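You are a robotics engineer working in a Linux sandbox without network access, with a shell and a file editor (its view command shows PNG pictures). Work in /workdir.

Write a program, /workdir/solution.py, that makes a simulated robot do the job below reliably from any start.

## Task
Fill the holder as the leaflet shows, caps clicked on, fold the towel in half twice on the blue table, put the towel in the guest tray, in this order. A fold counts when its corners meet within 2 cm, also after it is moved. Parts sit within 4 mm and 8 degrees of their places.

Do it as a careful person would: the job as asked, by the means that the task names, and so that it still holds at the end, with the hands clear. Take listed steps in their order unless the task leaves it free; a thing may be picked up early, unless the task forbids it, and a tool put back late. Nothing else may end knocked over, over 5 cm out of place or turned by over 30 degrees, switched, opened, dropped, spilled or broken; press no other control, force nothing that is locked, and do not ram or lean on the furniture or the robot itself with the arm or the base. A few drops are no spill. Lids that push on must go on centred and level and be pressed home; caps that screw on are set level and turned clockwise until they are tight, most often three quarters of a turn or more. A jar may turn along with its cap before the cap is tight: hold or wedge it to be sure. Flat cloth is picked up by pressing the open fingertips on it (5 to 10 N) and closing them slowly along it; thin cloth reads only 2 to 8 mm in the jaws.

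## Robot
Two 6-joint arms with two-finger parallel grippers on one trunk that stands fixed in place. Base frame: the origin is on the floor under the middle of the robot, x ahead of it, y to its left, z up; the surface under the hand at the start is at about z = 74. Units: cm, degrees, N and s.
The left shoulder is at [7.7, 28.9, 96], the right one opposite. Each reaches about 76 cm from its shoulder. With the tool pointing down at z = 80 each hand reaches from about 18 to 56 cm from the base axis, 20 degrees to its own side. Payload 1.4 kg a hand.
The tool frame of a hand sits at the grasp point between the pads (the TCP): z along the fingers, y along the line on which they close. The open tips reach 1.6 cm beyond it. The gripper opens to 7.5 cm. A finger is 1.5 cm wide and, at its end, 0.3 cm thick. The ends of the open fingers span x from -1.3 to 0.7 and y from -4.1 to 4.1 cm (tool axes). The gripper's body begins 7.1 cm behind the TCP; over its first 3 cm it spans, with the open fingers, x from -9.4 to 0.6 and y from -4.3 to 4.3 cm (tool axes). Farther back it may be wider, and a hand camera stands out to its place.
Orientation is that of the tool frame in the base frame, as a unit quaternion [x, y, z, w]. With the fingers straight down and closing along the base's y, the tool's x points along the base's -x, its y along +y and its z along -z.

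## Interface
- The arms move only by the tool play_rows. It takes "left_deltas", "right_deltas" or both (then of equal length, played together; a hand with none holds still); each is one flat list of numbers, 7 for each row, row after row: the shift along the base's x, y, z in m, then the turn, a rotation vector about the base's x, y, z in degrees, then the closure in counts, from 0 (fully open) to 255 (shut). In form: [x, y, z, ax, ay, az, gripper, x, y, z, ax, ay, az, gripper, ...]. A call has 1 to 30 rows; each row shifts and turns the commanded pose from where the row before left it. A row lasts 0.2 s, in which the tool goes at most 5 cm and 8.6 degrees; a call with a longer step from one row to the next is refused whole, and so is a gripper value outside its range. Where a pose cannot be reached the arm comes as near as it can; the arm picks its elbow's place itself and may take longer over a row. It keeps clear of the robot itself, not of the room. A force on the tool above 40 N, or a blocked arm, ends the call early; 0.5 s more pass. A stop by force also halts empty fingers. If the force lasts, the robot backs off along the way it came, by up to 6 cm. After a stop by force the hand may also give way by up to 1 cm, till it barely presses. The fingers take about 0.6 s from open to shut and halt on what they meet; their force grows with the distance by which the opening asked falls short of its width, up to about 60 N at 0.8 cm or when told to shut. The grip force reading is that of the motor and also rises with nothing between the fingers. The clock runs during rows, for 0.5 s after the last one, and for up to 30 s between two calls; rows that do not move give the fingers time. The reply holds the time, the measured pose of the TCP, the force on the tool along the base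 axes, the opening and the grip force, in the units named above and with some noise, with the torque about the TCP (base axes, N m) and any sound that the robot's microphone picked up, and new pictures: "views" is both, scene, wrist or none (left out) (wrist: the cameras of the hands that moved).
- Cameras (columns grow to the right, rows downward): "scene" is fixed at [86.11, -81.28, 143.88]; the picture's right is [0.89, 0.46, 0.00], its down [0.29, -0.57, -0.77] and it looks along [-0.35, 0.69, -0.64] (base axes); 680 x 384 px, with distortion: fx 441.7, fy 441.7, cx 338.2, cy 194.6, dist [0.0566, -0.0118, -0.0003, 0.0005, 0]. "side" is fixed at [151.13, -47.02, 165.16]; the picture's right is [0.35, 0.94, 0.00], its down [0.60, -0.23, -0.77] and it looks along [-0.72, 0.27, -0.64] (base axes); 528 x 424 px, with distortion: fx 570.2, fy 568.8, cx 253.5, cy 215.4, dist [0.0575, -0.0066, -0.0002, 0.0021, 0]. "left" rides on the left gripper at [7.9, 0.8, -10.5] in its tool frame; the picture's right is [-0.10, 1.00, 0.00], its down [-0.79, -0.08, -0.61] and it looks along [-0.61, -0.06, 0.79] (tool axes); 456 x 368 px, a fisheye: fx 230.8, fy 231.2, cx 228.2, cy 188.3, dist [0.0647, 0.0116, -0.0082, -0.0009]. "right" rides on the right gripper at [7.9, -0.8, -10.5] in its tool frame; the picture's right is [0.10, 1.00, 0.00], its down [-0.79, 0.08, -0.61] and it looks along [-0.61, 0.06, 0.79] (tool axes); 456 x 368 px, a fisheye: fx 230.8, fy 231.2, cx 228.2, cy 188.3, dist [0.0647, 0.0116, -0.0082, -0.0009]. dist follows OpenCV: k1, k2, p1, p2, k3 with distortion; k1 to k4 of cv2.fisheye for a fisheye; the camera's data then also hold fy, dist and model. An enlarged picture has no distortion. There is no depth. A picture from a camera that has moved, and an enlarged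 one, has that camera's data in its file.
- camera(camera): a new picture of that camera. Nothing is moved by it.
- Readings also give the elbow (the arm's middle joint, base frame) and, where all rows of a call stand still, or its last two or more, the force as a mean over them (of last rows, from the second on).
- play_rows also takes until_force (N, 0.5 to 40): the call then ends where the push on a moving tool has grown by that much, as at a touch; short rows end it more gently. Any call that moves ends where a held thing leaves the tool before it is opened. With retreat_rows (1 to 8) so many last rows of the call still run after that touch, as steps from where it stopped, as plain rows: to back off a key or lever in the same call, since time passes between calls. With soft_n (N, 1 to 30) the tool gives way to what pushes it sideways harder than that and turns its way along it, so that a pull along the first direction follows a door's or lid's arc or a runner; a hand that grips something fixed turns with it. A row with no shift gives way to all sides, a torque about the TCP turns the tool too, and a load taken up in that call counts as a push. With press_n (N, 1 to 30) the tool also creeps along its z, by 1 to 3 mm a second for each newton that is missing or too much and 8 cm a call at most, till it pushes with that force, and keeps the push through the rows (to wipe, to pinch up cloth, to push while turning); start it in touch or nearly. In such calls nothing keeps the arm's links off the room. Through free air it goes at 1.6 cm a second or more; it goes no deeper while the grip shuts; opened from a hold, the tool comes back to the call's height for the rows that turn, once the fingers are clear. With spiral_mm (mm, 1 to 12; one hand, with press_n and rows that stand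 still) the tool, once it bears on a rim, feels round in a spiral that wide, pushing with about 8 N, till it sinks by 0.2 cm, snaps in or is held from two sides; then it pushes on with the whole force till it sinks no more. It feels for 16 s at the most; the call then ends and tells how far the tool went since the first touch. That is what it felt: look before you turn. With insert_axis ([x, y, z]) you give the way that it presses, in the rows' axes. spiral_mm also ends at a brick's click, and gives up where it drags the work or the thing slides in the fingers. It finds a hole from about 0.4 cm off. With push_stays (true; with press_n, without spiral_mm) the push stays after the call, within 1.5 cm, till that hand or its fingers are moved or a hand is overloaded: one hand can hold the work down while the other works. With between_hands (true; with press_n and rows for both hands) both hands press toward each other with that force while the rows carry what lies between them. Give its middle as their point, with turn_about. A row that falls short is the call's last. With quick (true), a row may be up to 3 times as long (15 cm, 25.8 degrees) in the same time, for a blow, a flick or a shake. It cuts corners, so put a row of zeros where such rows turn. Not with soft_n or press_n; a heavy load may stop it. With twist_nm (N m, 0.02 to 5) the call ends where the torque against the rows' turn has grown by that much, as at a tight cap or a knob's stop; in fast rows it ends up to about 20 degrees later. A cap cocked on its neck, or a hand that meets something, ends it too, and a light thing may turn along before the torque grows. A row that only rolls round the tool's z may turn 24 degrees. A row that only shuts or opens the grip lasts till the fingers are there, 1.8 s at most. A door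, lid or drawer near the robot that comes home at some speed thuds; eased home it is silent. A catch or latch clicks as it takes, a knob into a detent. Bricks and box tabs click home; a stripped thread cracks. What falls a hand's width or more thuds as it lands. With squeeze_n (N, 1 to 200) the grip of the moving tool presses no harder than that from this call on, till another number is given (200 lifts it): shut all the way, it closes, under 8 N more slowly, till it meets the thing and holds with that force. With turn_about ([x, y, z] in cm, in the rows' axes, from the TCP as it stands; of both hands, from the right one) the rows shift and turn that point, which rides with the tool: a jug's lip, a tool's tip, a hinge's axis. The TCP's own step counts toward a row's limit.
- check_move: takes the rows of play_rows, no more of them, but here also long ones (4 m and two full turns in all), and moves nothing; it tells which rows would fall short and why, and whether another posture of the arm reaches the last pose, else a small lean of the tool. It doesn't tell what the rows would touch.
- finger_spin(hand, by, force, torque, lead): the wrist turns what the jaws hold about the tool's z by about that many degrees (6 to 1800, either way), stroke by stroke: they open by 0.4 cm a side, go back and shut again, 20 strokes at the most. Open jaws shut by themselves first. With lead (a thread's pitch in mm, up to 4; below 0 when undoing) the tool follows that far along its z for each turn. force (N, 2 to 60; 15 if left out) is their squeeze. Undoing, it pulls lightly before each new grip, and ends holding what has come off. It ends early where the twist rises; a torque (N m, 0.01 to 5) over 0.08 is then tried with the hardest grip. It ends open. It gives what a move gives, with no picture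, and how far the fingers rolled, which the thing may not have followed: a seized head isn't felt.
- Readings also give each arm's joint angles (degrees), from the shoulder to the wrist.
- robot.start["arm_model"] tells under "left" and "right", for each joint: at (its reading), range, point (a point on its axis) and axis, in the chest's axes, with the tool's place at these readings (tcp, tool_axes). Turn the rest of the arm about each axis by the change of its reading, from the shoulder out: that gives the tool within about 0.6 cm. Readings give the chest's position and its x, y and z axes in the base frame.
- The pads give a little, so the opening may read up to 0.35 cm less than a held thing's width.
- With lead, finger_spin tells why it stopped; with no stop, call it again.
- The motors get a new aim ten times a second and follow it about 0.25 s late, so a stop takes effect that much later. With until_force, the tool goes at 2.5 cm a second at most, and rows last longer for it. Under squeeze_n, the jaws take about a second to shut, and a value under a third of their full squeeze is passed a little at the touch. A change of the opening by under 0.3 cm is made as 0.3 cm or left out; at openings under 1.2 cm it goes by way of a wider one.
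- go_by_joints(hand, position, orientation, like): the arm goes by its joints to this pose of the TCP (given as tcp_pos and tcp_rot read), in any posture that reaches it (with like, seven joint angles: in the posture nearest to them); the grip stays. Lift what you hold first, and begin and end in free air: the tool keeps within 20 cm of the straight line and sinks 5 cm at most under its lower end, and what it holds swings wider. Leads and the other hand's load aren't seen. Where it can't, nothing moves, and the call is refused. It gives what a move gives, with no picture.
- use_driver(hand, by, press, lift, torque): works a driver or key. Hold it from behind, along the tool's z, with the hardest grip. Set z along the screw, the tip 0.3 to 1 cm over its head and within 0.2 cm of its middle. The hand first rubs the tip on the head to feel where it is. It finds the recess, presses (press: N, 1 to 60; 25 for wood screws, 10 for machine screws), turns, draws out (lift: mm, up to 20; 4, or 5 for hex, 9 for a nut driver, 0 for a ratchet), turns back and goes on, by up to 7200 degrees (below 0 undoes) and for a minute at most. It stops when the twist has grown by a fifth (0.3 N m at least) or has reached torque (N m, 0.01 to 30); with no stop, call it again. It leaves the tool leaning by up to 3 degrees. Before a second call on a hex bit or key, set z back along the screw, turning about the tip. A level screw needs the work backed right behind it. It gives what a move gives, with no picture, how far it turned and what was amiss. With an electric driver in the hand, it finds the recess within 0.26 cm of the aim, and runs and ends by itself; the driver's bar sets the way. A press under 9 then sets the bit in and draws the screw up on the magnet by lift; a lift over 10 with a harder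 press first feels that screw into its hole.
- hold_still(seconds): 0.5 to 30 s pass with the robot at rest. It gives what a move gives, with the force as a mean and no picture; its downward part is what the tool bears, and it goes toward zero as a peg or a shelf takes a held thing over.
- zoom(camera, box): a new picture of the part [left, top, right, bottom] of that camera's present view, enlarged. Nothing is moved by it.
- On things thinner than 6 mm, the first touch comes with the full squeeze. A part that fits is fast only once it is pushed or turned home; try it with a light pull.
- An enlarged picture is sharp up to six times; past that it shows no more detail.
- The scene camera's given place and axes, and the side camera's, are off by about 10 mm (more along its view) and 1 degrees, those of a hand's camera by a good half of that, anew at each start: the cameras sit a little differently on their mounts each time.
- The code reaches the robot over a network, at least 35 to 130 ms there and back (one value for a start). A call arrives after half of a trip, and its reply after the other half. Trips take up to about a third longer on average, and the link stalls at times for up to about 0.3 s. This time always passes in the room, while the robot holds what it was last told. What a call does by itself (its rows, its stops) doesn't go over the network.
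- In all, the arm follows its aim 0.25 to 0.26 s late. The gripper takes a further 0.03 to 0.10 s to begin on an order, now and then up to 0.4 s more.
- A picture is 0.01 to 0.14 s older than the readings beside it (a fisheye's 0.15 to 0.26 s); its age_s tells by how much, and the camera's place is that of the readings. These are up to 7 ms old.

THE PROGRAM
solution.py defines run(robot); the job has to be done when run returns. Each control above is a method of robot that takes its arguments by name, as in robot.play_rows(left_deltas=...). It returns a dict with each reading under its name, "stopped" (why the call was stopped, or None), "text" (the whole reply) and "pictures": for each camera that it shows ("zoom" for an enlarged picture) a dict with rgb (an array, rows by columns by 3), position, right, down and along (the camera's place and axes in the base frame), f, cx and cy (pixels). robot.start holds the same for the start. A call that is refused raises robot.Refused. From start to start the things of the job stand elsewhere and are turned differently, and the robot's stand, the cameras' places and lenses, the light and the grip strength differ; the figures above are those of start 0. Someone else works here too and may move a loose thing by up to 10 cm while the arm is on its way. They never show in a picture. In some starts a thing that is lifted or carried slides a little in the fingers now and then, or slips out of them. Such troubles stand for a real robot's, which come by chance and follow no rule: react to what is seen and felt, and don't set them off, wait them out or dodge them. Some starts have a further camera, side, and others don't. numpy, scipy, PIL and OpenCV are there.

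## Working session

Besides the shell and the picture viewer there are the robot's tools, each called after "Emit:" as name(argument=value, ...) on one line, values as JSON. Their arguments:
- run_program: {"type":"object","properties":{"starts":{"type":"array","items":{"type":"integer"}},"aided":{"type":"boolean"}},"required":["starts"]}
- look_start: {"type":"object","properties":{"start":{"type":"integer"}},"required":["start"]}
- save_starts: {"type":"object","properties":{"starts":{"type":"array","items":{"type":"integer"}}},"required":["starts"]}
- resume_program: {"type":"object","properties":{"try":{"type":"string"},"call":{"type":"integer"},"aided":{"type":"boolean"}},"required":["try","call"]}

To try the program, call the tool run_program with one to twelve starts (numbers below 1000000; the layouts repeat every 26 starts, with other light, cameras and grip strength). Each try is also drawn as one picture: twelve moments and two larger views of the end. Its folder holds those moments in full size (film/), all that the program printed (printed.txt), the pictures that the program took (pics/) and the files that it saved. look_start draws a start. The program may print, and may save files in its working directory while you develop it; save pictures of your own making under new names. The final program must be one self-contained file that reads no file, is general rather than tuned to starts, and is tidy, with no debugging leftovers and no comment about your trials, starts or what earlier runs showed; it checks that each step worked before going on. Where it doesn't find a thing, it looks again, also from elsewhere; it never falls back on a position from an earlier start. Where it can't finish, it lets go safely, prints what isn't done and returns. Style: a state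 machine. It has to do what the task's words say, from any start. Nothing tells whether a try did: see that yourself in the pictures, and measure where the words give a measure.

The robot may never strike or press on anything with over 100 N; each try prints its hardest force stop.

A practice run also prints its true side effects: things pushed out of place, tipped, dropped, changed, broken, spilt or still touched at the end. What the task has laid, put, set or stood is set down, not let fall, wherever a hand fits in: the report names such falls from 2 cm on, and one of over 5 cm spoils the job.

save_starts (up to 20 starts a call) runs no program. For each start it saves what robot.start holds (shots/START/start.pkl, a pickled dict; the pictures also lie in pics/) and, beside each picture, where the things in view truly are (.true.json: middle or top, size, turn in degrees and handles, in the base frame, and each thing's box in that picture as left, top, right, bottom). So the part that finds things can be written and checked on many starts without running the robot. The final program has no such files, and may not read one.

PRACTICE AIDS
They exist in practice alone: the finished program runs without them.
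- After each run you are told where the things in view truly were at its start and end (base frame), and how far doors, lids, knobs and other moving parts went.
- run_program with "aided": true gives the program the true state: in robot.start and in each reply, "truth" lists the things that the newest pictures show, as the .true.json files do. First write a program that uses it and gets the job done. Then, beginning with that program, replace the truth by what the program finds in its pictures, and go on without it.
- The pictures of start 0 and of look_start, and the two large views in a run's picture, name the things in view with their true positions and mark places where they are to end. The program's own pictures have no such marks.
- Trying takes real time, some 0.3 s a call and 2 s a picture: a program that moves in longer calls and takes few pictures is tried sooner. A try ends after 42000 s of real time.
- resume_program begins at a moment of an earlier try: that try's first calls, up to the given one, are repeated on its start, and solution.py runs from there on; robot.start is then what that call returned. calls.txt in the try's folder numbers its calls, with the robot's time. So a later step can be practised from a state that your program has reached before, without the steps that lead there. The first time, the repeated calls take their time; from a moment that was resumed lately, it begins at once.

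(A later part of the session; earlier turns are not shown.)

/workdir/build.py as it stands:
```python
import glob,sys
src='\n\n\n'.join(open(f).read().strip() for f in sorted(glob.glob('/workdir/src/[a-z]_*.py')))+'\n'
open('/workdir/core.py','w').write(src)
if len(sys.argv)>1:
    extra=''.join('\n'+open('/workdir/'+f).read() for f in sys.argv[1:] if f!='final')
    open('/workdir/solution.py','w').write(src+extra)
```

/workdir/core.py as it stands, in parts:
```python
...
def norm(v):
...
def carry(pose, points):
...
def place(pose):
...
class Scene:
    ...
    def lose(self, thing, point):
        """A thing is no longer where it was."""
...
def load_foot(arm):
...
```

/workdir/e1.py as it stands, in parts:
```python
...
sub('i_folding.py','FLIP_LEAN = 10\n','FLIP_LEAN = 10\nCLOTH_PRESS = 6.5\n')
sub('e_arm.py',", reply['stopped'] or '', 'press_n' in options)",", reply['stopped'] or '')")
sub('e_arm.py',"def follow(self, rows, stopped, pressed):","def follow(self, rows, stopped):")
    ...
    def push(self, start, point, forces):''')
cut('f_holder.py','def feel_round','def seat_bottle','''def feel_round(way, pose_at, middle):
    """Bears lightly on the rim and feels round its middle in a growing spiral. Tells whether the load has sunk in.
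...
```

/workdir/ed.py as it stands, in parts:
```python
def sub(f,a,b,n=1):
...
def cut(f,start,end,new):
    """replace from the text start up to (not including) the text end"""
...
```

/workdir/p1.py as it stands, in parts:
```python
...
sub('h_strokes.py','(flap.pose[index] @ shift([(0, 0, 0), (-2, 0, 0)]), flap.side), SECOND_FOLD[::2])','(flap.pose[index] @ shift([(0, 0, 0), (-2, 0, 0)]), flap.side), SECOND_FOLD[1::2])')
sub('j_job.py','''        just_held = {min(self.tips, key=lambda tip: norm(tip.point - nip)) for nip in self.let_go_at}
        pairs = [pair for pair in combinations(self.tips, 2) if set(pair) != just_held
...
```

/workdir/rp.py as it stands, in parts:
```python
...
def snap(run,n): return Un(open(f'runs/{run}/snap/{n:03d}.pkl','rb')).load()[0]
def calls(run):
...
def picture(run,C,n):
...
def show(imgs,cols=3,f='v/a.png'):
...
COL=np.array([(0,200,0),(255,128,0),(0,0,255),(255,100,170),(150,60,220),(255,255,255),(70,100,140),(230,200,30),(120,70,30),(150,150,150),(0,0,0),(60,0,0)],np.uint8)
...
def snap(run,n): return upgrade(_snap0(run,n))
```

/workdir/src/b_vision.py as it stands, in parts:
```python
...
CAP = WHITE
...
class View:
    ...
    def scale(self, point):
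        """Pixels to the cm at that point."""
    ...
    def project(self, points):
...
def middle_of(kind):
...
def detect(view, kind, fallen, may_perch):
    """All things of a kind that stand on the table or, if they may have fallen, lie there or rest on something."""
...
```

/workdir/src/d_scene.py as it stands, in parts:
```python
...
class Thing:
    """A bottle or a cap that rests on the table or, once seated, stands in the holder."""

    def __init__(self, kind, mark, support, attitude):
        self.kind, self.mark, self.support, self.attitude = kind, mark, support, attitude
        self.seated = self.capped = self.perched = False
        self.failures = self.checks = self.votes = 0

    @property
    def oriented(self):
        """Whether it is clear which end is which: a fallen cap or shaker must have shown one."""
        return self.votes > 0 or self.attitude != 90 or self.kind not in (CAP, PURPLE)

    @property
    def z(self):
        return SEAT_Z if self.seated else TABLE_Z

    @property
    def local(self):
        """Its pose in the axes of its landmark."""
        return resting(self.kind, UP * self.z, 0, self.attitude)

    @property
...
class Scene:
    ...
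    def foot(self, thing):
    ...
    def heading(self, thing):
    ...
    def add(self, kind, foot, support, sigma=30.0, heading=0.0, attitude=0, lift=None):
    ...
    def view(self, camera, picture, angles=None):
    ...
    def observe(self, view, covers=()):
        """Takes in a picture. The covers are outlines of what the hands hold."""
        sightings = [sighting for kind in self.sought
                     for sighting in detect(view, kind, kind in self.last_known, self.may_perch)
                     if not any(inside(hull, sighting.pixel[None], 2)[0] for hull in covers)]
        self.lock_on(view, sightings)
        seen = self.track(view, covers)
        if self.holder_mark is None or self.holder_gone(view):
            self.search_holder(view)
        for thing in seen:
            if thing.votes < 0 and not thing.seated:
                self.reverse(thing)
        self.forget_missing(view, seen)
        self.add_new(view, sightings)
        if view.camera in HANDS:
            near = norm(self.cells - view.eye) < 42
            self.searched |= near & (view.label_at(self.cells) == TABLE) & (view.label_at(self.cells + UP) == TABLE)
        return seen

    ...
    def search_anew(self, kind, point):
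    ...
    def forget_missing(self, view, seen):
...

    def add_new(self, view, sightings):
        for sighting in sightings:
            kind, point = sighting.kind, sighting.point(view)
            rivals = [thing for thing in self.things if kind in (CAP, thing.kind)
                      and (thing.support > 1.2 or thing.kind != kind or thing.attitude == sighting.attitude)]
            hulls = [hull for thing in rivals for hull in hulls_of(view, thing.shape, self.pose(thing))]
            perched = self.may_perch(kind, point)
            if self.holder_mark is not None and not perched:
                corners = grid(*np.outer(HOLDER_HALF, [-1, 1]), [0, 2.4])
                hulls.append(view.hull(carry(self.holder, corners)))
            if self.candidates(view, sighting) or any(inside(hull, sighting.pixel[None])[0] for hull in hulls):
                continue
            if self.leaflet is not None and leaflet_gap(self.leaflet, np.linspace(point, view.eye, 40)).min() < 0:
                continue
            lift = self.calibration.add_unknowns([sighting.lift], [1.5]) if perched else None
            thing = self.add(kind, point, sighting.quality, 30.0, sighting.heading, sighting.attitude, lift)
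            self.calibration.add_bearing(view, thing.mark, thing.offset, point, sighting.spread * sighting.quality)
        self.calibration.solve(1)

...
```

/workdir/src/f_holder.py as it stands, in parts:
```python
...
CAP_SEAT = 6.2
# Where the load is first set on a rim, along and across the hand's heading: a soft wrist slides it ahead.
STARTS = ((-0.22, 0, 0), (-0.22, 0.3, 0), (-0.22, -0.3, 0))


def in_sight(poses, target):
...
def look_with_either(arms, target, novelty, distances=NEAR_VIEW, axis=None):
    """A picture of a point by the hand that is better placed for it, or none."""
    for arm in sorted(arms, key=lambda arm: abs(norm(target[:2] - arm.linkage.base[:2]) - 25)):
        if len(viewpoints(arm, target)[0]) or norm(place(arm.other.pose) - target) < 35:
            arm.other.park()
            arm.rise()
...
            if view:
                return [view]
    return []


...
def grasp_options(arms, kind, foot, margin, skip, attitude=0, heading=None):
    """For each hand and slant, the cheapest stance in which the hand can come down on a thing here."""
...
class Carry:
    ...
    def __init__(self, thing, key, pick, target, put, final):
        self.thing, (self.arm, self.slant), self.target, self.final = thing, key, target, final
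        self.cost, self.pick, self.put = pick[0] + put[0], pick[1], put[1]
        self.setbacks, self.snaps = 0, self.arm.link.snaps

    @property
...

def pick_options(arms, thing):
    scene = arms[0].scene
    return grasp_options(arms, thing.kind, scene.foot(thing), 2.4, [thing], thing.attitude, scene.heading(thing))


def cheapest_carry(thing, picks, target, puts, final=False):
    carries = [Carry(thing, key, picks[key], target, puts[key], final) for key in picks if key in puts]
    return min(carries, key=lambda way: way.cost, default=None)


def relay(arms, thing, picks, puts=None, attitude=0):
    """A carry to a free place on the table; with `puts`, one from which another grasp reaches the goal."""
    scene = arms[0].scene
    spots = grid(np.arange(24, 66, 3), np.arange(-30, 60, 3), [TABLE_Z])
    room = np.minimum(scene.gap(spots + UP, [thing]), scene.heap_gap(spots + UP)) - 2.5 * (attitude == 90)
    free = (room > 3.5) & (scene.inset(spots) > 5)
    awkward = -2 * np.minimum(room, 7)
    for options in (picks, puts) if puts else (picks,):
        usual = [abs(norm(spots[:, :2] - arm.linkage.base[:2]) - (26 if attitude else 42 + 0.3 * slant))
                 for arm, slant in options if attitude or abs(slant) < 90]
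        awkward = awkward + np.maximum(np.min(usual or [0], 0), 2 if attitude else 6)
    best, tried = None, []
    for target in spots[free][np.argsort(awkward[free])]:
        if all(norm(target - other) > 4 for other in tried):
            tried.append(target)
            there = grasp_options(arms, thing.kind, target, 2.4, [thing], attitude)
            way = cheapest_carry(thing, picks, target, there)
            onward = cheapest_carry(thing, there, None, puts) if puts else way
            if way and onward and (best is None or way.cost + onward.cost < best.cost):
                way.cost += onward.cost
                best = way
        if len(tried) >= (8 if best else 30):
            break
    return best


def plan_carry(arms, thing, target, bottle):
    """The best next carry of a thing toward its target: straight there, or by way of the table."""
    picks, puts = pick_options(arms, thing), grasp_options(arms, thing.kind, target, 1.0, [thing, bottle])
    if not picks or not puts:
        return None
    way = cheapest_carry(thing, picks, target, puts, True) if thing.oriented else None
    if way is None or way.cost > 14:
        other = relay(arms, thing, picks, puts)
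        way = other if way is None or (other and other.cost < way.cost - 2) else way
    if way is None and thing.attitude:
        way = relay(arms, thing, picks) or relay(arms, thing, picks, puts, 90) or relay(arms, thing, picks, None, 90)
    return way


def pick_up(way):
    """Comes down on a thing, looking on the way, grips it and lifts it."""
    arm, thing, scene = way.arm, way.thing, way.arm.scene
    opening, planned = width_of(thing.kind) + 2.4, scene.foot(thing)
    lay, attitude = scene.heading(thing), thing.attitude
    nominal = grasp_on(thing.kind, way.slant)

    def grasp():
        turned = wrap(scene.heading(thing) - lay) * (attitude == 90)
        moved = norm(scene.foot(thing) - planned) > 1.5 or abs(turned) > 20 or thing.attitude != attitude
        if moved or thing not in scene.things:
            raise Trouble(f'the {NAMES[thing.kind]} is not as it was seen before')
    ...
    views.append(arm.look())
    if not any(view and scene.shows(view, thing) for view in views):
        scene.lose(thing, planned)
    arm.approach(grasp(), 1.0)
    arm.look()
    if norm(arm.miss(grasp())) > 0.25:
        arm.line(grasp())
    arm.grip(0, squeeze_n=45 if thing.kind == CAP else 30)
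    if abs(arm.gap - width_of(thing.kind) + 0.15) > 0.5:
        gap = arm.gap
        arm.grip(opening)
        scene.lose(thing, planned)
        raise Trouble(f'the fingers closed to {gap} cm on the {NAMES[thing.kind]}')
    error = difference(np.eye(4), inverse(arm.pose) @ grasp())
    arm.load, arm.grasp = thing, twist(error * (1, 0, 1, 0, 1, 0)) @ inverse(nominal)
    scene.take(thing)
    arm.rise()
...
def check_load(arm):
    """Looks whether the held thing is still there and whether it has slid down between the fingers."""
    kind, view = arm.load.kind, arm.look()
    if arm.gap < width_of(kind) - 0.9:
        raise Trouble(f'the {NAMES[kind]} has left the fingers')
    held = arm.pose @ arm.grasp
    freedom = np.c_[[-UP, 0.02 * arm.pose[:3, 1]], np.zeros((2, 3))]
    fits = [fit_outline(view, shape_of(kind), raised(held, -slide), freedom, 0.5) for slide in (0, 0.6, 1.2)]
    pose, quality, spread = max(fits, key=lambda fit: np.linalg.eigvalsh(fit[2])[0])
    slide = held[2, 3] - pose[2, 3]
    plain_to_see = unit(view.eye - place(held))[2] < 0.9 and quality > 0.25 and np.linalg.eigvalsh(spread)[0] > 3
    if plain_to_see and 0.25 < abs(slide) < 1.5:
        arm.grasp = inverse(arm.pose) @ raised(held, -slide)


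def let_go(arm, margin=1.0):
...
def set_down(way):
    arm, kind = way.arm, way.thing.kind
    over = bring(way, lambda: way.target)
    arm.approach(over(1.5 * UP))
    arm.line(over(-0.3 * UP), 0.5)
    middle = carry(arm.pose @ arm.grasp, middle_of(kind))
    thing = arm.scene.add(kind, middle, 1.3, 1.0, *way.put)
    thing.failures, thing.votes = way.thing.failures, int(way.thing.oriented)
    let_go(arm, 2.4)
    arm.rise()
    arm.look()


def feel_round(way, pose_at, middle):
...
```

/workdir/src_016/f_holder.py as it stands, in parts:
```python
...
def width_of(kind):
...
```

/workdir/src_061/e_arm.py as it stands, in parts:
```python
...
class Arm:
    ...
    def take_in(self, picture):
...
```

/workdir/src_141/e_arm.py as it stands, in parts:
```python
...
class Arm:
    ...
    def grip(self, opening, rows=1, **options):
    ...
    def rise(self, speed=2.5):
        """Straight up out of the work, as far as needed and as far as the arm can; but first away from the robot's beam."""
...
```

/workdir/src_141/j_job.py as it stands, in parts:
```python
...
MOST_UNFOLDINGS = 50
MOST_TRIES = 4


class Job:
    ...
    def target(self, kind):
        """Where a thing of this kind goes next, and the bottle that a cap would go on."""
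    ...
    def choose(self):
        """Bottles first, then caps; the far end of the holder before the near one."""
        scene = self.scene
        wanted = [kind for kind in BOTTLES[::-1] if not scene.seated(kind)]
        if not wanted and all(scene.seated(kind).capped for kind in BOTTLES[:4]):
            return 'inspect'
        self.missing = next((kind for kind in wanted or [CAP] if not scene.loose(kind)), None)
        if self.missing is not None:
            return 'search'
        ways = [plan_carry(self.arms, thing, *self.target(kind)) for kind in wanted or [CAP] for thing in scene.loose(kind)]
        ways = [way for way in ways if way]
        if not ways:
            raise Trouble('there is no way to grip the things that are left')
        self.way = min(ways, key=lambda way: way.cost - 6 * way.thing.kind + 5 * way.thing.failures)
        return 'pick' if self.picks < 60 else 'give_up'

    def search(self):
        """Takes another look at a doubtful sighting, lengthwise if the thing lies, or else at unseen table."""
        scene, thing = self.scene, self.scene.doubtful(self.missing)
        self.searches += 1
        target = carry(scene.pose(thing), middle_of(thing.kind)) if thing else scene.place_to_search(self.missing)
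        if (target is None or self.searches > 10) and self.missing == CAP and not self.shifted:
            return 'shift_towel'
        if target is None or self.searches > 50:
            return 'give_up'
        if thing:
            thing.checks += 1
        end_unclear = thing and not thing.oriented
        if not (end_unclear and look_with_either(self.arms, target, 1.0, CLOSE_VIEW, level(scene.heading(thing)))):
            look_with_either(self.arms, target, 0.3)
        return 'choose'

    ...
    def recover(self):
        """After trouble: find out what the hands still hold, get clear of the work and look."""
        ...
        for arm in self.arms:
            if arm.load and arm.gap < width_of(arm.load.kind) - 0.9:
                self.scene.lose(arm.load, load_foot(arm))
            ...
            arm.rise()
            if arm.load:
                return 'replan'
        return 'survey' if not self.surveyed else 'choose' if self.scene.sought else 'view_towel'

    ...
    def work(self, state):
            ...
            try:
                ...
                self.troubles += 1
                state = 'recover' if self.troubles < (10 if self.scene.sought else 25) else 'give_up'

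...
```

```bash
cd /workdir && cat > /tmp/e.py <<'EOF'
import sys; sys.path.insert(0,'/workdir')
from ed import *
f='d_scene.py'
sub(f,'''        self.forget_missing(view, seen)
''','''        self.forget_missing(view, seen)
        self.forget_mistaken(view, sightings)
''')
sub(f,'''    def add_new(self''','''    def forget_mistaken(self, view, sightings):
        """From afar a cap that lies looks much like one that stands; a clear sighting from near settles it."""
        for sighting in sightings:
            point = sighting.point(view)
            if sighting.kind == CAP and sighting.quality > 0.7 and view.scale(point) > 8:
                self.things = [thing for thing in self.things if thing.kind != CAP
                               or thing.attitude % 180 == sighting.attitude or norm((self.foot(thing) - point)[:2]) > 2]

    def add_new(self''')
f='f_holder.py'
sub(f,'CAP_SEAT = 6.2\n','''CAP_SEAT = 6.2
# How much wider than a thing the fingers open, and makeshift grasps of a lying thing as (skew, such a margin).
MARGIN = 2.4
MAKESHIFTS = ((0, 1.2), (15, 3.1), (-15, 3.1), (30, 3.9), (-30, 3.9), (55, 2.0), (-55, 2.0), (90, 1.2))
''')
sub(f,'''        self.setbacks, self.snaps = 0, self.arm.link.snaps
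''','''        self.setbacks, self.snaps, self.margin = 0, self.arm.link.snaps, MARGIN

    @property
    def rough(self):
        """Whether it is uncertain how the thing will sit in the fingers."""
        return self.margin != MARGIN or not self.thing.plain
''')
cut(f,'def pick_options','def cheapest_carry','''def pick_options(arms, thing, skew=0, margin=MARGIN):
    scene = arms[0].scene
    return grasp_options(arms, thing.kind, scene.foot(thing), margin, [thing], thing.attitude, scene.heading(thing) + skew)


''')
sub(f,'target, 2.4, [thing], attitude)','target, MARGIN, [thing], attitude)')
sub(f,'''def plan_carry(arms''','''def makeshift_carry(arms, thing):
    """A thing that lies where no proper grasp fits is taken as best it can be, to be put down in a better place."""
    for skew, margin in MAKESHIFTS:
        picks = pick_options(arms, thing, skew, margin) if thing.kind == CAP or abs(skew) < 45 else {}
        way = picks and (relay(arms, thing, picks, None, 90) or relay(arms, thing, picks))
        if way:
            way.cost, way.margin = way.cost + 30, margin
            return way
    return None


def plan_carry(arms''')
cut(f,'    if not picks or not puts:','def pick_up','''    way = cheapest_carry(thing, picks, target, puts, True) if thing.plain else None
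    if picks and puts and (way is None or way.cost > 14):
        other = relay(arms, thing, picks, puts)
        way = other if way is None or (other and other.cost < way.cost - 2) else way
    if picks and puts and way is None and thing.attitude:
        way = relay(arms, thing, picks) or relay(arms, thing, picks, puts, 90) or relay(arms, thing, picks, None, 90)
    return makeshift_carry(arms, thing) if puts and way is None and thing.attitude == 90 else way


''')
sub(f,'width_of(thing.kind) + 2.4, scene.foot','width_of(thing.kind) + way.margin, scene.foot')
sub(f,'+ 0.15) > 0.5:','+ 0.15) > (1.0 if way.rough else 0.5):')
sub(f,'''    if arm.gap < width_of(kind) - 0.9:
        raise''','''    if not arm.has_load:
        raise''')
cut(f,'    middle = carry(arm.pose @ arm.grasp, middle_of(kind))','    arm.rise()','''    middle = carry(arm.pose @ arm.grasp, middle_of(kind))
    if way.rough:
        arm.scene.search_anew(kind, middle)
    else:
        thing = arm.scene.add(kind, middle, 1.3, 1.0, *way.put)
        thing.failures, thing.votes = way.thing.failures, 1
    let_go(arm, MARGIN)
''')
sub('d_scene.py','''    @property
    def z(''','''    @property
    def plain(self):
        """Whether its pose is sure enough for it to be taken straight to its place."""
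        return self.oriented and not self.perched

    @property
    def z(''')
sub('e_arm.py','''    @property
    def read_pose''','''    @property
    def has_load(self):
        """Whether the fingers are still held apart by what they have picked up."""
        return self.gap > width_of(self.load.kind) - 1.15

    @property
    def read_pose''')
f='j_job.py'
sub(f,'''            if arm.load and arm.gap < width_of(arm.load.kind) - 0.9:''','''            if arm.load:
                arm.grip(0)
            if arm.load and not arm.has_load:''')
sub(f,'''"""Bottles first, then caps; the far end of the holder before the near one."""''','''"""Bottles first, then caps; a fallen bottle before the others, the far end of the holder before the near one."""''')
sub(f,'''key=lambda way: way.cost - 6 * way.thing.kind + 5 * way.thing.failures)''','''key=lambda way: way.cost - 6 * way.thing.kind + 5 * way.thing.failures - 80 * way.thing.perched)''')
sub(f,'''            look_with_either(self.arms, target, 0.3)
        return 'choose\'''','''            look_with_either(self.arms, target, 1.0 if thing else 0.3)
        return 'choose\'''')
sub(f,"self.troubles < (10 if self.scene.sought else 25)","self.troubles < MOST_TROUBLES")
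sub(f,"MOST_TRIES = 4\n","MOST_TRIES = 4\nMOST_TROUBLES = 25\n")
EOF
python /tmp/e.py; python build.py; python lint.py; python q47.py 141_start401 265 9 5 | cut -c1-260
```

```text
unused []
long [] 49
267 l [([30.6, 10.4, 74.9], 180, 0, 3.8, 'K'), ([27.1, 42.1, 75.3], 90, 75, 1.3, 'K'), ([43.5, 54.2, 75.3], 90, 156, 0.2, '')] [([28.4, 41.7, 75.3], 90), ([30.9, 10.1, 74.8], 180)]
269 l [([30.6, 10.4, 74.9], 180, 0, 3.8, 'K'), ([27.1, 42.1, 75.3], 90, 75, 1.3, 'K')] [([28.4, 41.7, 75.3], 90), ([30.9, 10.1, 74.8], 180)]
273 r [([30.6, 10.4, 74.9], 180, 0, 4.6, 'K'), ([27.1, 42.1, 75.3], 90, 75, 1.3, 'K')] [([28.4, 41.7, 75.3], 90), ([30.9, 10.1, 74.8], 180)]
275 r [([30.6, 10.3, 74.9], 180, 0, 5.4, 'K'), ([27.1, 42.1, 75.3], 90, 75, 1.3, 'K')] [([28.4, 41.7, 75.3], 90), ([30.9, 10.1, 74.8], 180)]
277 r [([30.6, 10.3, 74.9], 180, 0, 6.2, 'K'), ([27.1, 42.1, 75.3], 90, 75, 1.3, 'K')] [([28.4, 41.7, 75.3], 90), ([30.9, 10.1, 74.8], 180)]
285 l [([30.6, 10.3, 74.9], 180, 0, 6.2, 'K'), ([27.1, 42.1, 75.3], 90, 75, 1.3, 'K')] [([28.4, 41.7, 75.3], 90), ([29.8, 12.3, 74.8], 180)]
287 l [([30.6, 10.3, 74.9], 180, 0, 6.2, 'K'), ([27.1, 42.1, 75.3], 90, 75, 1.3, 'K')] [([28.4, 41.7, 75.3], 90), ([29.8, 12.3, 74.8], 180)]
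289 l [([30.6, 10.3, 74.9], 180, 0, 6.2, 'K'), ([27.1, 42.1, 75.3], 90, 75, 1.3, 'K')] [([28.4, 41.7, 75.3], 90), ([29.8, 12.3, 74.8], 180)]
292 l [([30.6, 10.3, 74.9], 180, 0, 6.2, 'K'), ([27.1, 42.1, 75.3], 90, 75, 1.3, 'K')] [([29.8, 12.3, 74.8], 180)]
2s
```

```bash
cd /workdir && cat > /tmp/e.py <<'EOF'
import sys; sys.path.insert(0,'/workdir')
from ed import *
cut('j_job.py','''            if arm.load:
                arm.grip(0)''','''            if arm.load:
                return 'replan\'''','''            if arm.load and self.way.snapped:
                self.target(CAP)[1].capped = True
                let_go(arm)
            arm.rise()
            if arm.load and not arm.has_load:
                self.scene.lose(arm.load, load_foot(arm))
                arm.load = None
''')
EOF
python /tmp/e.py; python build.py; cat > q48.py <<'EOF'
from rp import *
run='141_start401'; j=snap(run,265); C=calls(run); sc=j.scene; A=[];B=[]; kind=5
for n in sorted(C):
    if n<=265 or n>289: continue
    j.link.readings.update(C[n][2])
    if C[n][0]=='camera':
        cam,p=picture(run,C,n); v=j.arms[cam=='right'].take_in(p); c=np.array([28.4, 41.7, 75.3] if cam=='left' else [30.9,10.1,74.8]); u=v.project(c).astype(int); w=np.s_[max(0,u[1]-55):u[1]+55,u[0]-55:u[0]+55]
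        print(n,'scale %.1f'%v.scale(c),[(s.point(v).round(1).tolist(),s.attitude,round(s.heading),round(s.fit,2),round(s.quality,2)) for s in detect(v,kind,True,sc.may_perch) if norm(s.point(v)-c)<3])
        if n==273: continue
        A.append(cv2.resize(p['rgb'][w],None,fx=1.6,fy=1.6)); B.append(cv2.resize(COL[v.labels[w]],None,fx=1.6,fy=1.6,interpolation=0))
show(A+B,7)
EOF
python q48.py; ./lw 141_start401 274 280 150
```

```text
267 scale 9.9 [([27.8, 41.8, 75.2], 90, 74, 1.0, 0.91)]
269 scale 13.0 [([27.9, 41.8, 75.2], 90, -106, 1.0, 0.87)]
273 scale 9.5 [([30.6, 10.4, 74.8], 0, 0, 1.0, 0.95)]
275 scale 14.4 [([30.7, 10.4, 74.8], 0, 0, 1.0, 0.88)]
277 scale 15.4 [([30.6, 10.4, 74.8], 0, 0, 0.81, 0.71)]
285 scale 11.2 [([28.1, 41.8, 75.2], 90, 74, 1.0, 0.93)]
287 scale 15.0 [([27.9, 41.9, 75.2], 90, 74, 0.94, 0.86)]
289 scale 16.7 [([28.0, 41.9, 75.2], 90, -107, 0.98, 0.94)]
274 t434 pick_up>approach>_play2 7  r [30.93 10.17 79.05] F[-2.3 -0.8  0.3] gap 4.9/0.0 
275 camera right _look2>look>picture
276 t437 pick_up>approach>_play2 6  r [31.51 10.37 78.03] F[ 0.1 -0.1  2.3] gap 4.9/0.0 
277 camera right _look2>look>picture
278 t438 pick_up>line>_play2 1  r [31.5  10.55 77.94] F[-0.9 -1.3  7. ] gap 4.9/0.1 
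279 t439 pick_up>grip>_play2 1 {'squeeze_n': 45} r [31.99 10.96 77.98] F[0.3 0.2 6.4] gap 0.0/41.0 
280 t440 pick_up>grip>_play2 1  r [31.43 10.53 77.99] F[-1.7 -1.9  7.3] gap 4.93/0.0 
   TROUBLE the fingers closed to 0.0 cm on the cap
== recover call 280 real 576
```

View /workdir/v/a.png

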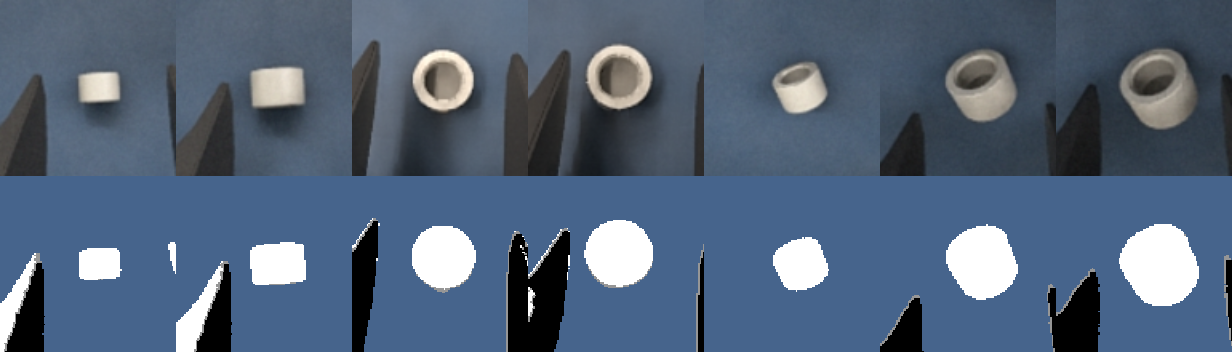

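```bash
cd /workdir; ls; wc -l src/*.py; cat build.py
```

```text
__pycache__
base.py
build.py
cal1.py
cal2.py
cal_obs.pkl
cd.py
colstat.py
core.py
cs.py
cy.py
dev.py
e1.py
ed.py
ends115.txt
f1.py
f2.py
fin.py
ft.py
ft2.py
go1
hdr.py
lay.py
lg
lint.py
lk.py
log.txt
lw
map.py
mj.py
mj_new.txt
mjall
mk.py
mock.py
mock2.py
mont.py
ms.py
mv.py
old.txt
old_g_towel.py
p1.py
p10.py
p11.py
p12.py
p13.py
p2.py
p3.py
p4.py
p5.py
p6.py
p7.py
p8.py
p9.py
pf.py
pics
q1.py
q10.py
q11.py
q12.py
q13.py
q14.py
q15.py
q16.py
q17.py
q18.py
q19.py
q2.py
q20.py
q21.py
q22.py
q23.py
q24.py
q25.py
q26.py
q27.py
q28.py
q29.py
q3.py
q30.py
q31.py
q32.py
q33.py
q34.py
q35.py
q36.py
q37.py
q38.py
q39.py
q4.py
q40.py
q41.py
q42.py
q43.py
q44.py
q45.py
q46.py
q47.py
q48.py
q49.py
q5.py
q6.py
q7.py
q8.py
q9.py
r1.py
r2.py
r3.py
r3all
r4.py
resume.txt
rp.py
runs
s1.py
s10.py
s11.py
s12.py
s13.py
s14.py
s15.py
s16.py
s17.py
s18.py
s19.py
s2.py
s20.py
s21.py
s22.py
s23.py
s24.py
s3.py
s4.py
s5.py
s6.py
s7.py
s8.py
s9.py
see.py
sh1
shots
solution.py
solution_115.py
solution_138.py
src
src_016
src_058
src_061
src_062
src_063
src_078
src_080
src_093
src_113
src_114
src_115
src_138
src_141
st.py
start0
surveys.txt
t1.py
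t2.py
tb.py
tb2.py
tb3.py
tl
tr.py
tw.py
v
variants.txt
vw.py
wh.py
x1.py
x10.py
x11.py
x2.py
x3.py
x4.py
x5.py
x6.py
x7.py
x8.py
x9.py
x_fold1.py
x_transfer.py
xh.py
xv.py
   199 src/a_geometry.py
   425 src/b_vision.py
   177 src/c_calibration.py
   508 src/d_scene.py
   333 src/e_arm.py
   354 src/f_holder.py
   204 src/g_towel.py
   378 src/h_strokes.py
   324 src/i_folding.py
   326 src/j_job.py
  3228 total
import glob,sys
src='\n\n\n'.join(open(f).read().strip() for f in sorted(glob.glob('/workdir/src/[a-z]_*.py')))+'\n'
open('/workdir/core.py','w').write(src)
if len(sys.argv)>1:
    extra=''.join('\n'+open('/workdir/'+f).read() for f in sys.argv[1:] if f!='final')
    open('/workdir/solution.py','w').write(src+extra)
```

```bash
cd /workdir; cat src/f_holder.py
```

```text
# ---------------------------------------------------------------------------------------------
# Looking round, and carrying bottles and caps
# ---------------------------------------------------------------------------------------------

# The fingers' slant against a thing's own axis, and their tilt in the room that the table allows.
SLANTS = (-135, -90, -46, -40, -32, -22, -12, 0, 10, 20, 30, 38, 45, 50, 52.5, 54.5, 60, 65, 90, 135)
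TILT_RANGE = (-46, 65)
SWIVELS = np.arange(-105, 106, 15)
CAMERA_ON_TOOL = np.array([7.9, 0, -10.5])
FREE_SIGHT = np.array([-0.26, 0, 0.965])
CLOSE_VIEW, NEAR_VIEW, WIDE_VIEW = (22, 24, 27), (22, 28, 35), (28, 34, 40)
CAP_SEAT = 6.2
# How much wider than a thing the fingers open, and makeshift grasps of a lying thing as (skew, such a margin).
MARGIN = 2.4
MAKESHIFTS = ((0, 1.2), (15, 3.1), (-15, 3.1), (30, 3.9), (-30, 3.9), (55, 2.0), (-55, 2.0), (90, 1.2))
# Where the load is first set on a rim, along and across the hand's heading: a soft wrist slides it ahead.
STARTS = ((-0.22, 0, 0), (-0.22, 0.3, 0), (-0.22, -0.3, 0))


def in_sight(poses, target):
    """Whether the hand's camera sees the target past the robot's body."""
    return body_gap(np.linspace(place(poses @ shift(CAMERA_ON_TOOL)), target, 16, axis=-2)).min(-1) > 0.5


def viewpoints(arm, target, distances=NEAR_VIEW):
    """Free poses, with their joint angles, from which the hand's camera sees the target past the fingers."""
    swivel, tilt, roll, distance = grid([-70, -35, 0, 35, 70], [-30, -15, 0, 20, 40], [-45, 0, 45], distances).T
    poses = tool_pose(target, arm.heading_to(target) + swivel, tilt, roll)
    poses = poses @ shift(-CAMERA_ON_TOOL - np.outer(distance, FREE_SIGHT))
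    angles, slack = arm.reach(poses)
    poses, angles = poses[slack > 4], angles[slack > 4]
    free = (arm.room(angles) > 1.5) & in_sight(poses, target)
    return poses[free], angles[free]


def look_at(arm, target, novelty=1.0, distances=NEAR_VIEW, axis=None):
    """Looks at a point from a posture that is near at hand yet unlike the earlier ones, and along an axis if given."""
    poses, angles = viewpoints(arm, target, distances)
    earlier = np.array([shot[1] for shot in arm.calibration.shots[arm.hand]])
    news = norm((angles[:, None] - earlier) * (1.5, 1.5, 1.5, 1, 1, 0.6)).min(1)
    sight = unit(place(poses @ shift(CAMERA_ON_TOOL)) - target)
    slant = 0 if axis is None else np.degrees(np.arccos(abs(sight @ axis)))
    for index in np.argsort(0.3 * norm(angles - arm.angles) - novelty * np.minimum(news, 70) + 2 * slant)[:3]:
        try:
            arm.route(angles[index])
        except Trouble:
            continue
        arm.travel(poses[index], FULL_OPENING if arm.load is None else None)
        return arm.look()
    return None


def look_with_either(arms, target, novelty, distances=NEAR_VIEW, axis=None):
    """A picture of a point by the hand that is better placed for it, or none."""
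    for arm in sorted(arms, key=lambda arm: abs(norm(target[:2] - arm.linkage.base[:2]) - 25)):
        if len(viewpoints(arm, target)[0]) or norm(place(arm.other.pose) - target) < 35:
            arm.other.park()
            arm.rise()
            view = look_at(arm, target, novelty, distances, axis)
            if view:
                return [view]
    return []


def grasp_on(kind, slant):
    """The tool's pose in a thing's axes: a bottle is held by its far end, a cap with the very tips."""
    flip = 180.0 * (abs(slant) > 90)
    slant = wrap(slant - flip)
    sine, cosine = np.sin(np.radians(slant)), np.cos(np.radians(slant))
    if kind == CAP:
        height, back = 0.4 + 0.65 * abs(sine) + 1.6 * cosine, 0.9 * sine
    else:
        height, back = np.where(abs(slant) > 47, 4.9, 4.3), 0.55 * sine
    middle = middle_of(kind)
    return shift(middle) @ turn(1, flip) @ tool_pose(np.stack([-back, 0 * back, height], -1) - middle, 0, slant)


def stances(arm, foot, attitude, heading=None):
    """Headings and attitudes under which a thing can be gripped; a thing yet to be laid points away."""
    around = arm.heading_to(foot) + SWIVELS
    if attitude != 90:
        return grid(np.r_[around, 0, 90 * arm.linkage.side], [attitude])
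    if heading is None:
        return np.r_[grid(around[abs(SWIVELS) < 80], [90]), grid(around[abs(SWIVELS) > 100], [-90])]
    return np.array([[heading, 90], [heading + 180, -90]])


def grasp_options(arms, kind, foot, margin, skip, attitude=0, heading=None):
    """For each hand and slant, the cheapest stance in which the hand can come down on a thing here."""
    options = {}
    for arm in arms:
        choices = np.array([(slant, *stance) for slant in SLANTS for stance in stances(arm, foot, attitude, heading)
                            if TILT_RANGE[0] <= wrap(slant - stance[1]) <= TILT_RANGE[1]])
        slant, headings, attitudes = choices.T
        poses = resting(kind, foot, headings, attitudes) @ grasp_on(kind, slant)
        rise = CEILING + 1.5 - foot[2] if foot[2] < CEILING - 3 else 4.5
        angles, slack = arm.reach(raised(poses, np.linspace(0, 1, 5)[:, None] * rise))
        slack = np.minimum(slack[:3].min(0), slack.min(0) + 1.2)
        usable = np.flatnonzero(slack > 0.6)
        if not len(usable):
            continue
        opening = width_of(kind) + margin
        centres, radii = arm.balls(angles[:, usable], opening, loaded=False)
        things = np.minimum(arm.scene.gap(centres, skip), centres[..., 2] - TABLE_Z + 0.2 + 9 * (radii < 1.3)) - radii
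        things = things.min((0, 2))
        body, least = (arm.body_room(angles[:, usable], opening, guard).min(0) for guard in (0.9, 0.2))
        towel = (arm.scene.heap_gap(centres[0]) - radii).min(-1)
        costs = (1.5 / np.clip(things, 0.1, 2.5) + 0.5 / np.clip(body, 0.1, 2) + 12 * np.clip(0.1 - body, 0, 1)
                 + 0.8 * np.clip(1 - towel, 0, 4)
                 + 6 / np.clip(slack[usable], 1, 12) + abs(wrap(slant - attitudes)[usable] - 5) / 25
                 + abs(wrap(headings[usable] - arm.heading_to(foot))) / 90
                 + 6 * ~in_sight(raised(poses[usable], 2.0), foot + UP))
        for index in np.argsort(-costs):
            if things[index] > 0.3 and least[index] > 0.1:
                options[arm, slant[usable[index]]] = (costs[index], choices[usable[index], 1:])
    return options


class Carry:
    """One way to take a thing from where it rests to a target: hand, slant and both stances."""

    def __init__(self, thing, key, pick, target, put, final):
        self.thing, (self.arm, self.slant), self.target, self.final = thing, key, target, final
        self.cost, self.pick, self.put = pick[0] + put[0], pick[1], put[1]
        self.setbacks, self.snaps, self.margin = 0, self.arm.link.snaps, MARGIN

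    @property
    def rough(self):
        """Whether it is uncertain how the thing will sit in the fingers."""
        return self.margin != MARGIN or not self.thing.plain

    @property
    def snapped(self):
        return self.thing.kind == CAP and self.final and self.arm.link.snaps > self.snaps


def pick_options(arms, thing, skew=0, margin=MARGIN):
    scene = arms[0].scene
    return grasp_options(arms, thing.kind, scene.foot(thing), margin, [thing], thing.attitude, scene.heading(thing) + skew)


def cheapest_carry(thing, picks, target, puts, final=False):
    carries = [Carry(thing, key, picks[key], target, puts[key], final) for key in picks if key in puts]
    return min(carries, key=lambda way: way.cost, default=None)


def relay(arms, thing, picks, puts=None, attitude=0):
    """A carry to a free place on the table; with `puts`, one from which another grasp reaches the goal."""
    scene = arms[0].scene
    spots = grid(np.arange(24, 66, 3), np.arange(-30, 60, 3), [TABLE_Z])
    room = np.minimum(scene.gap(spots + UP, [thing]), scene.heap_gap(spots + UP)) - 2.5 * (attitude == 90)
    free = (room > 3.5) & (scene.inset(spots) > 5)
    awkward = -2 * np.minimum(room, 7)
    for options in (picks, puts) if puts else (picks,):
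        usual = [abs(norm(spots[:, :2] - arm.linkage.base[:2]) - (26 if attitude else 42 + 0.3 * slant))
                 for arm, slant in options if attitude or abs(slant) < 90]
        awkward = awkward + np.maximum(np.min(usual or [0], 0), 2 if attitude else 6)
    best, tried = None, []
    for target in spots[free][np.argsort(awkward[free])]:
        if all(norm(target - other) > 4 for other in tried):
            tried.append(target)
            there = grasp_options(arms, thing.kind, target, MARGIN, [thing], attitude)
            way = cheapest_carry(thing, picks, target, there)
            onward = cheapest_carry(thing, there, None, puts) if puts else way
            if way and onward and (best is None or way.cost + onward.cost < best.cost):
                way.cost += onward.cost
                best = way
        if len(tried) >= (8 if best else 30):
            break
    return best


def makeshift_carry(arms, thing):
    """A thing that lies where no proper grasp fits is taken as best it can be, to be put down in a better place."""
    for skew, margin in MAKESHIFTS:
        picks = pick_options(arms, thing, skew, margin) if thing.kind == CAP or abs(skew) < 45 else {}
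        way = picks and (relay(arms, thing, picks, None, 90) or relay(arms, thing, picks))
        if way:
            way.cost, way.margin = way.cost + 30, margin
            return way
    return None


def plan_carry(arms, thing, target, bottle):
    """The best next carry of a thing toward its target: straight there, or by way of the table."""
    picks, puts = pick_options(arms, thing), grasp_options(arms, thing.kind, target, 1.0, [thing, bottle])
    way = cheapest_carry(thing, picks, target, puts, True) if thing.plain else None
    if picks and puts and (way is None or way.cost > 14):
        other = relay(arms, thing, picks, puts)
        way = other if way is None or (other and other.cost < way.cost - 2) else way
    if picks and puts and way is None and thing.attitude:
        way = relay(arms, thing, picks) or relay(arms, thing, picks, puts, 90) or relay(arms, thing, picks, None, 90)
    return makeshift_carry(arms, thing) if puts and way is None and thing.attitude == 90 else way


def pick_up(way):
    """Comes down on a thing, looking on the way, grips it and lifts it."""
    arm, thing, scene = way.arm, way.thing, way.arm.scene
    opening, planned = width_of(thing.kind) + way.margin, scene.foot(thing)
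    lay, attitude = scene.heading(thing), thing.attitude
    nominal = grasp_on(thing.kind, way.slant)

    def grasp():
        turned = wrap(scene.heading(thing) - lay) * (attitude == 90)
        moved = norm(scene.foot(thing) - planned) > 1.5 or abs(turned) > 20 or thing.attitude != attitude
        if moved or thing not in scene.things:
            raise Trouble(f'the {NAMES[thing.kind]} is not as it was seen before')
        return resting(thing.kind, scene.foot(thing), way.pick[0] + turned, way.pick[1]) @ nominal

    arm.other.park()
    views = [] if in_sight(raised(grasp(), 2.0), planned + UP) else [look_at(arm, planned, novelty=0)]
    arm.travel(arm.lifted(grasp(), opening), opening)
    views.append(arm.look())
    arm.approach(raised(grasp(), 3.5 if attitude == 90 else 2.0))
    views.append(arm.look())
    if not any(view and scene.shows(view, thing) for view in views):
        scene.lose(thing, planned)
    arm.approach(grasp(), 1.0)
    arm.look()
    if norm(arm.miss(grasp())) > 0.25:
        arm.line(grasp())
    arm.grip(0, squeeze_n=45 if thing.kind == CAP else 30)
    if abs(arm.gap - width_of(thing.kind) + 0.15) > (1.0 if way.rough else 0.5):
        gap = arm.gap
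        arm.grip(opening)
        scene.lose(thing, planned)
        raise Trouble(f'the fingers closed to {gap} cm on the {NAMES[thing.kind]}')
    error = difference(np.eye(4), inverse(arm.pose) @ grasp())
    arm.load, arm.grasp = thing, twist(error * (1, 0, 1, 0, 1, 0)) @ inverse(nominal)
    scene.take(thing)
    arm.rise()
    check_load(arm)


def check_load(arm):
    """Looks whether the held thing is still there and whether it has slid down between the fingers."""
    kind, view = arm.load.kind, arm.look()
    if not arm.has_load:
        raise Trouble(f'the {NAMES[kind]} has left the fingers')
    held = arm.pose @ arm.grasp
    freedom = np.c_[[-UP, 0.02 * arm.pose[:3, 1]], np.zeros((2, 3))]
    fits = [fit_outline(view, shape_of(kind), raised(held, -slide), freedom, 0.5) for slide in (0, 0.6, 1.2)]
    pose, quality, spread = max(fits, key=lambda fit: np.linalg.eigvalsh(fit[2])[0])
    slide = held[2, 3] - pose[2, 3]
    plain_to_see = unit(view.eye - place(held))[2] < 0.9 and quality > 0.25 and np.linalg.eigvalsh(spread)[0] > 3
    if plain_to_see and 0.25 < abs(slide) < 1.5:
        arm.grasp = inverse(arm.pose) @ raised(held, -slide)


def let_go(arm, margin=1.0):
    arm.grip(width_of(arm.load.kind) + margin)
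    arm.load = None


def load_foot(arm):
    return place(arm.pose @ arm.grasp)


def bring(way, target):
    """Carries the load over a target, which may change with each look. Gives the pose at an offset from it."""
    arm, planned = way.arm, target()

    def over(offset):
        if norm(target() - planned) > 2:
            raise Trouble('the holder has been moved')
        return resting(arm.load.kind, target() + offset, *way.put) @ inverse(arm.grasp)

    arm.travel(arm.lifted(over(3.5 * UP), arm.gap))
    check_load(arm)
    return over


def set_down(way):
    arm, kind = way.arm, way.thing.kind
    over = bring(way, lambda: way.target)
    arm.approach(over(1.5 * UP))
    arm.line(over(-0.3 * UP), 0.5)
    middle = carry(arm.pose @ arm.grasp, middle_of(kind))
    if way.rough:
        arm.scene.search_anew(kind, middle)
    else:
        thing = arm.scene.add(kind, middle, 1.3, 1.0, *way.put)
        thing.failures, thing.votes = way.thing.failures, 1
    let_go(arm, MARGIN)
    arm.rise()
    arm.look()


def feel_round(way, pose_at, middle):
    """Bears lightly on the rim and feels round its middle in a growing spiral. Tells whether the load has sunk in.

    The spiral is kept centred against the slide that a soft wrist gives. A cap that sinks far off lies beside the neck.
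    """
    arm, heights, ahead, slide, spiral = way.arm, [], level(way.put[0]), 0.0, [0 * UP]
    arm.line(pose_at(0 * UP), 0.4)
    for stroke in range(7):
        miss = load_foot(arm) - middle
        heights.append(miss[2])
        if way.snapped or heights[-1] < np.clip(max(heights) - 0.45, -0.65 + 0.1 * (stroke > 0), -0.38):
            return way.snapped or arm.load.kind != CAP or norm(miss[:2]) < 0.7
        slide = np.clip(slide + 0.7 * (miss - spiral[-1]) @ ahead, -0.8, 0.8)
        turns = stroke + np.arange(1, 7) / 6
        spiral = carry(turn(2, way.put[0]), level(180 - 270 * turns) * (1, 1.5, 0) * (0.3 + 0.1 * turns[:, None]))
        if stroke < 6:
            arm.pass_by([pose_at(offset - slide * ahead) for offset in spiral])
    return False


def fit_in(way, target, depth):
    """Lowers the load into (or over) an opening of this depth. Gives the pose in which it would be home."""
    arm, over = way.arm, bring(way, target)
    for start in carry(turn(2, way.put[0]), STARTS) + depth * UP:
        arm.approach(over(start + 1.5 * UP))
        arm.look()
        arm.approach(over(start + 0.6 * UP), 0.7)
        sunk = feel_round(way, lambda offset: over(start + offset - 1.1 * UP), target() + depth * UP)
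        arm.scene.renew_holder(sigma=0.15)
        if sunk:
            arm.line(over((depth - 1) * UP), 0.5)
            return over(0 * UP)
        arm.line(arm.lifted(over(start + 3 * UP), arm.gap))
        check_load(arm)
    raise Trouble(f'the {NAMES[arm.load.kind]} does not go into its place')


def seat_bottle(way):
    arm, scene, kind = way.arm, way.arm.scene, way.thing.kind
    arm.line(raised(fit_in(way, lambda: scene.hole(kind), HOLDER_TOP - SEAT_Z), -0.1), 0.5)
    scene.add(kind, scene.hole(kind), 2.0, 0.15).seated = True
    let_go(arm)
    arm.rise()
    arm.look()


def press_cap(way, bottle):
    """Sets the cap over the neck and bears down on it, harder and harder, till it snaps."""
    arm, scene = way.arm, way.arm.scene
    fit_in(way, lambda: scene.foot(bottle) + CAP_SEAT * UP, 1.0)
    touching, foot, force = arm.read_pose, load_foot(arm), 0
    while force < 34 and not way.snapped and norm(load_foot(arm) - foot) < 0.5 + 0.065 * force:
        harder = force + (10 if force == 0 else 5)
        arm.push(touching, foot, (force, harder))
        force = harder
    if force:
        arm.push(touching, foot, (force, 0))
    scene.renew_holder()
    if not way.snapped:
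        raise Trouble(f'the cap does not snap onto the {NAMES[bottle.kind]}')
    bottle.capped = True
    let_go(arm)
    arm.rise()
    arm.look()
```

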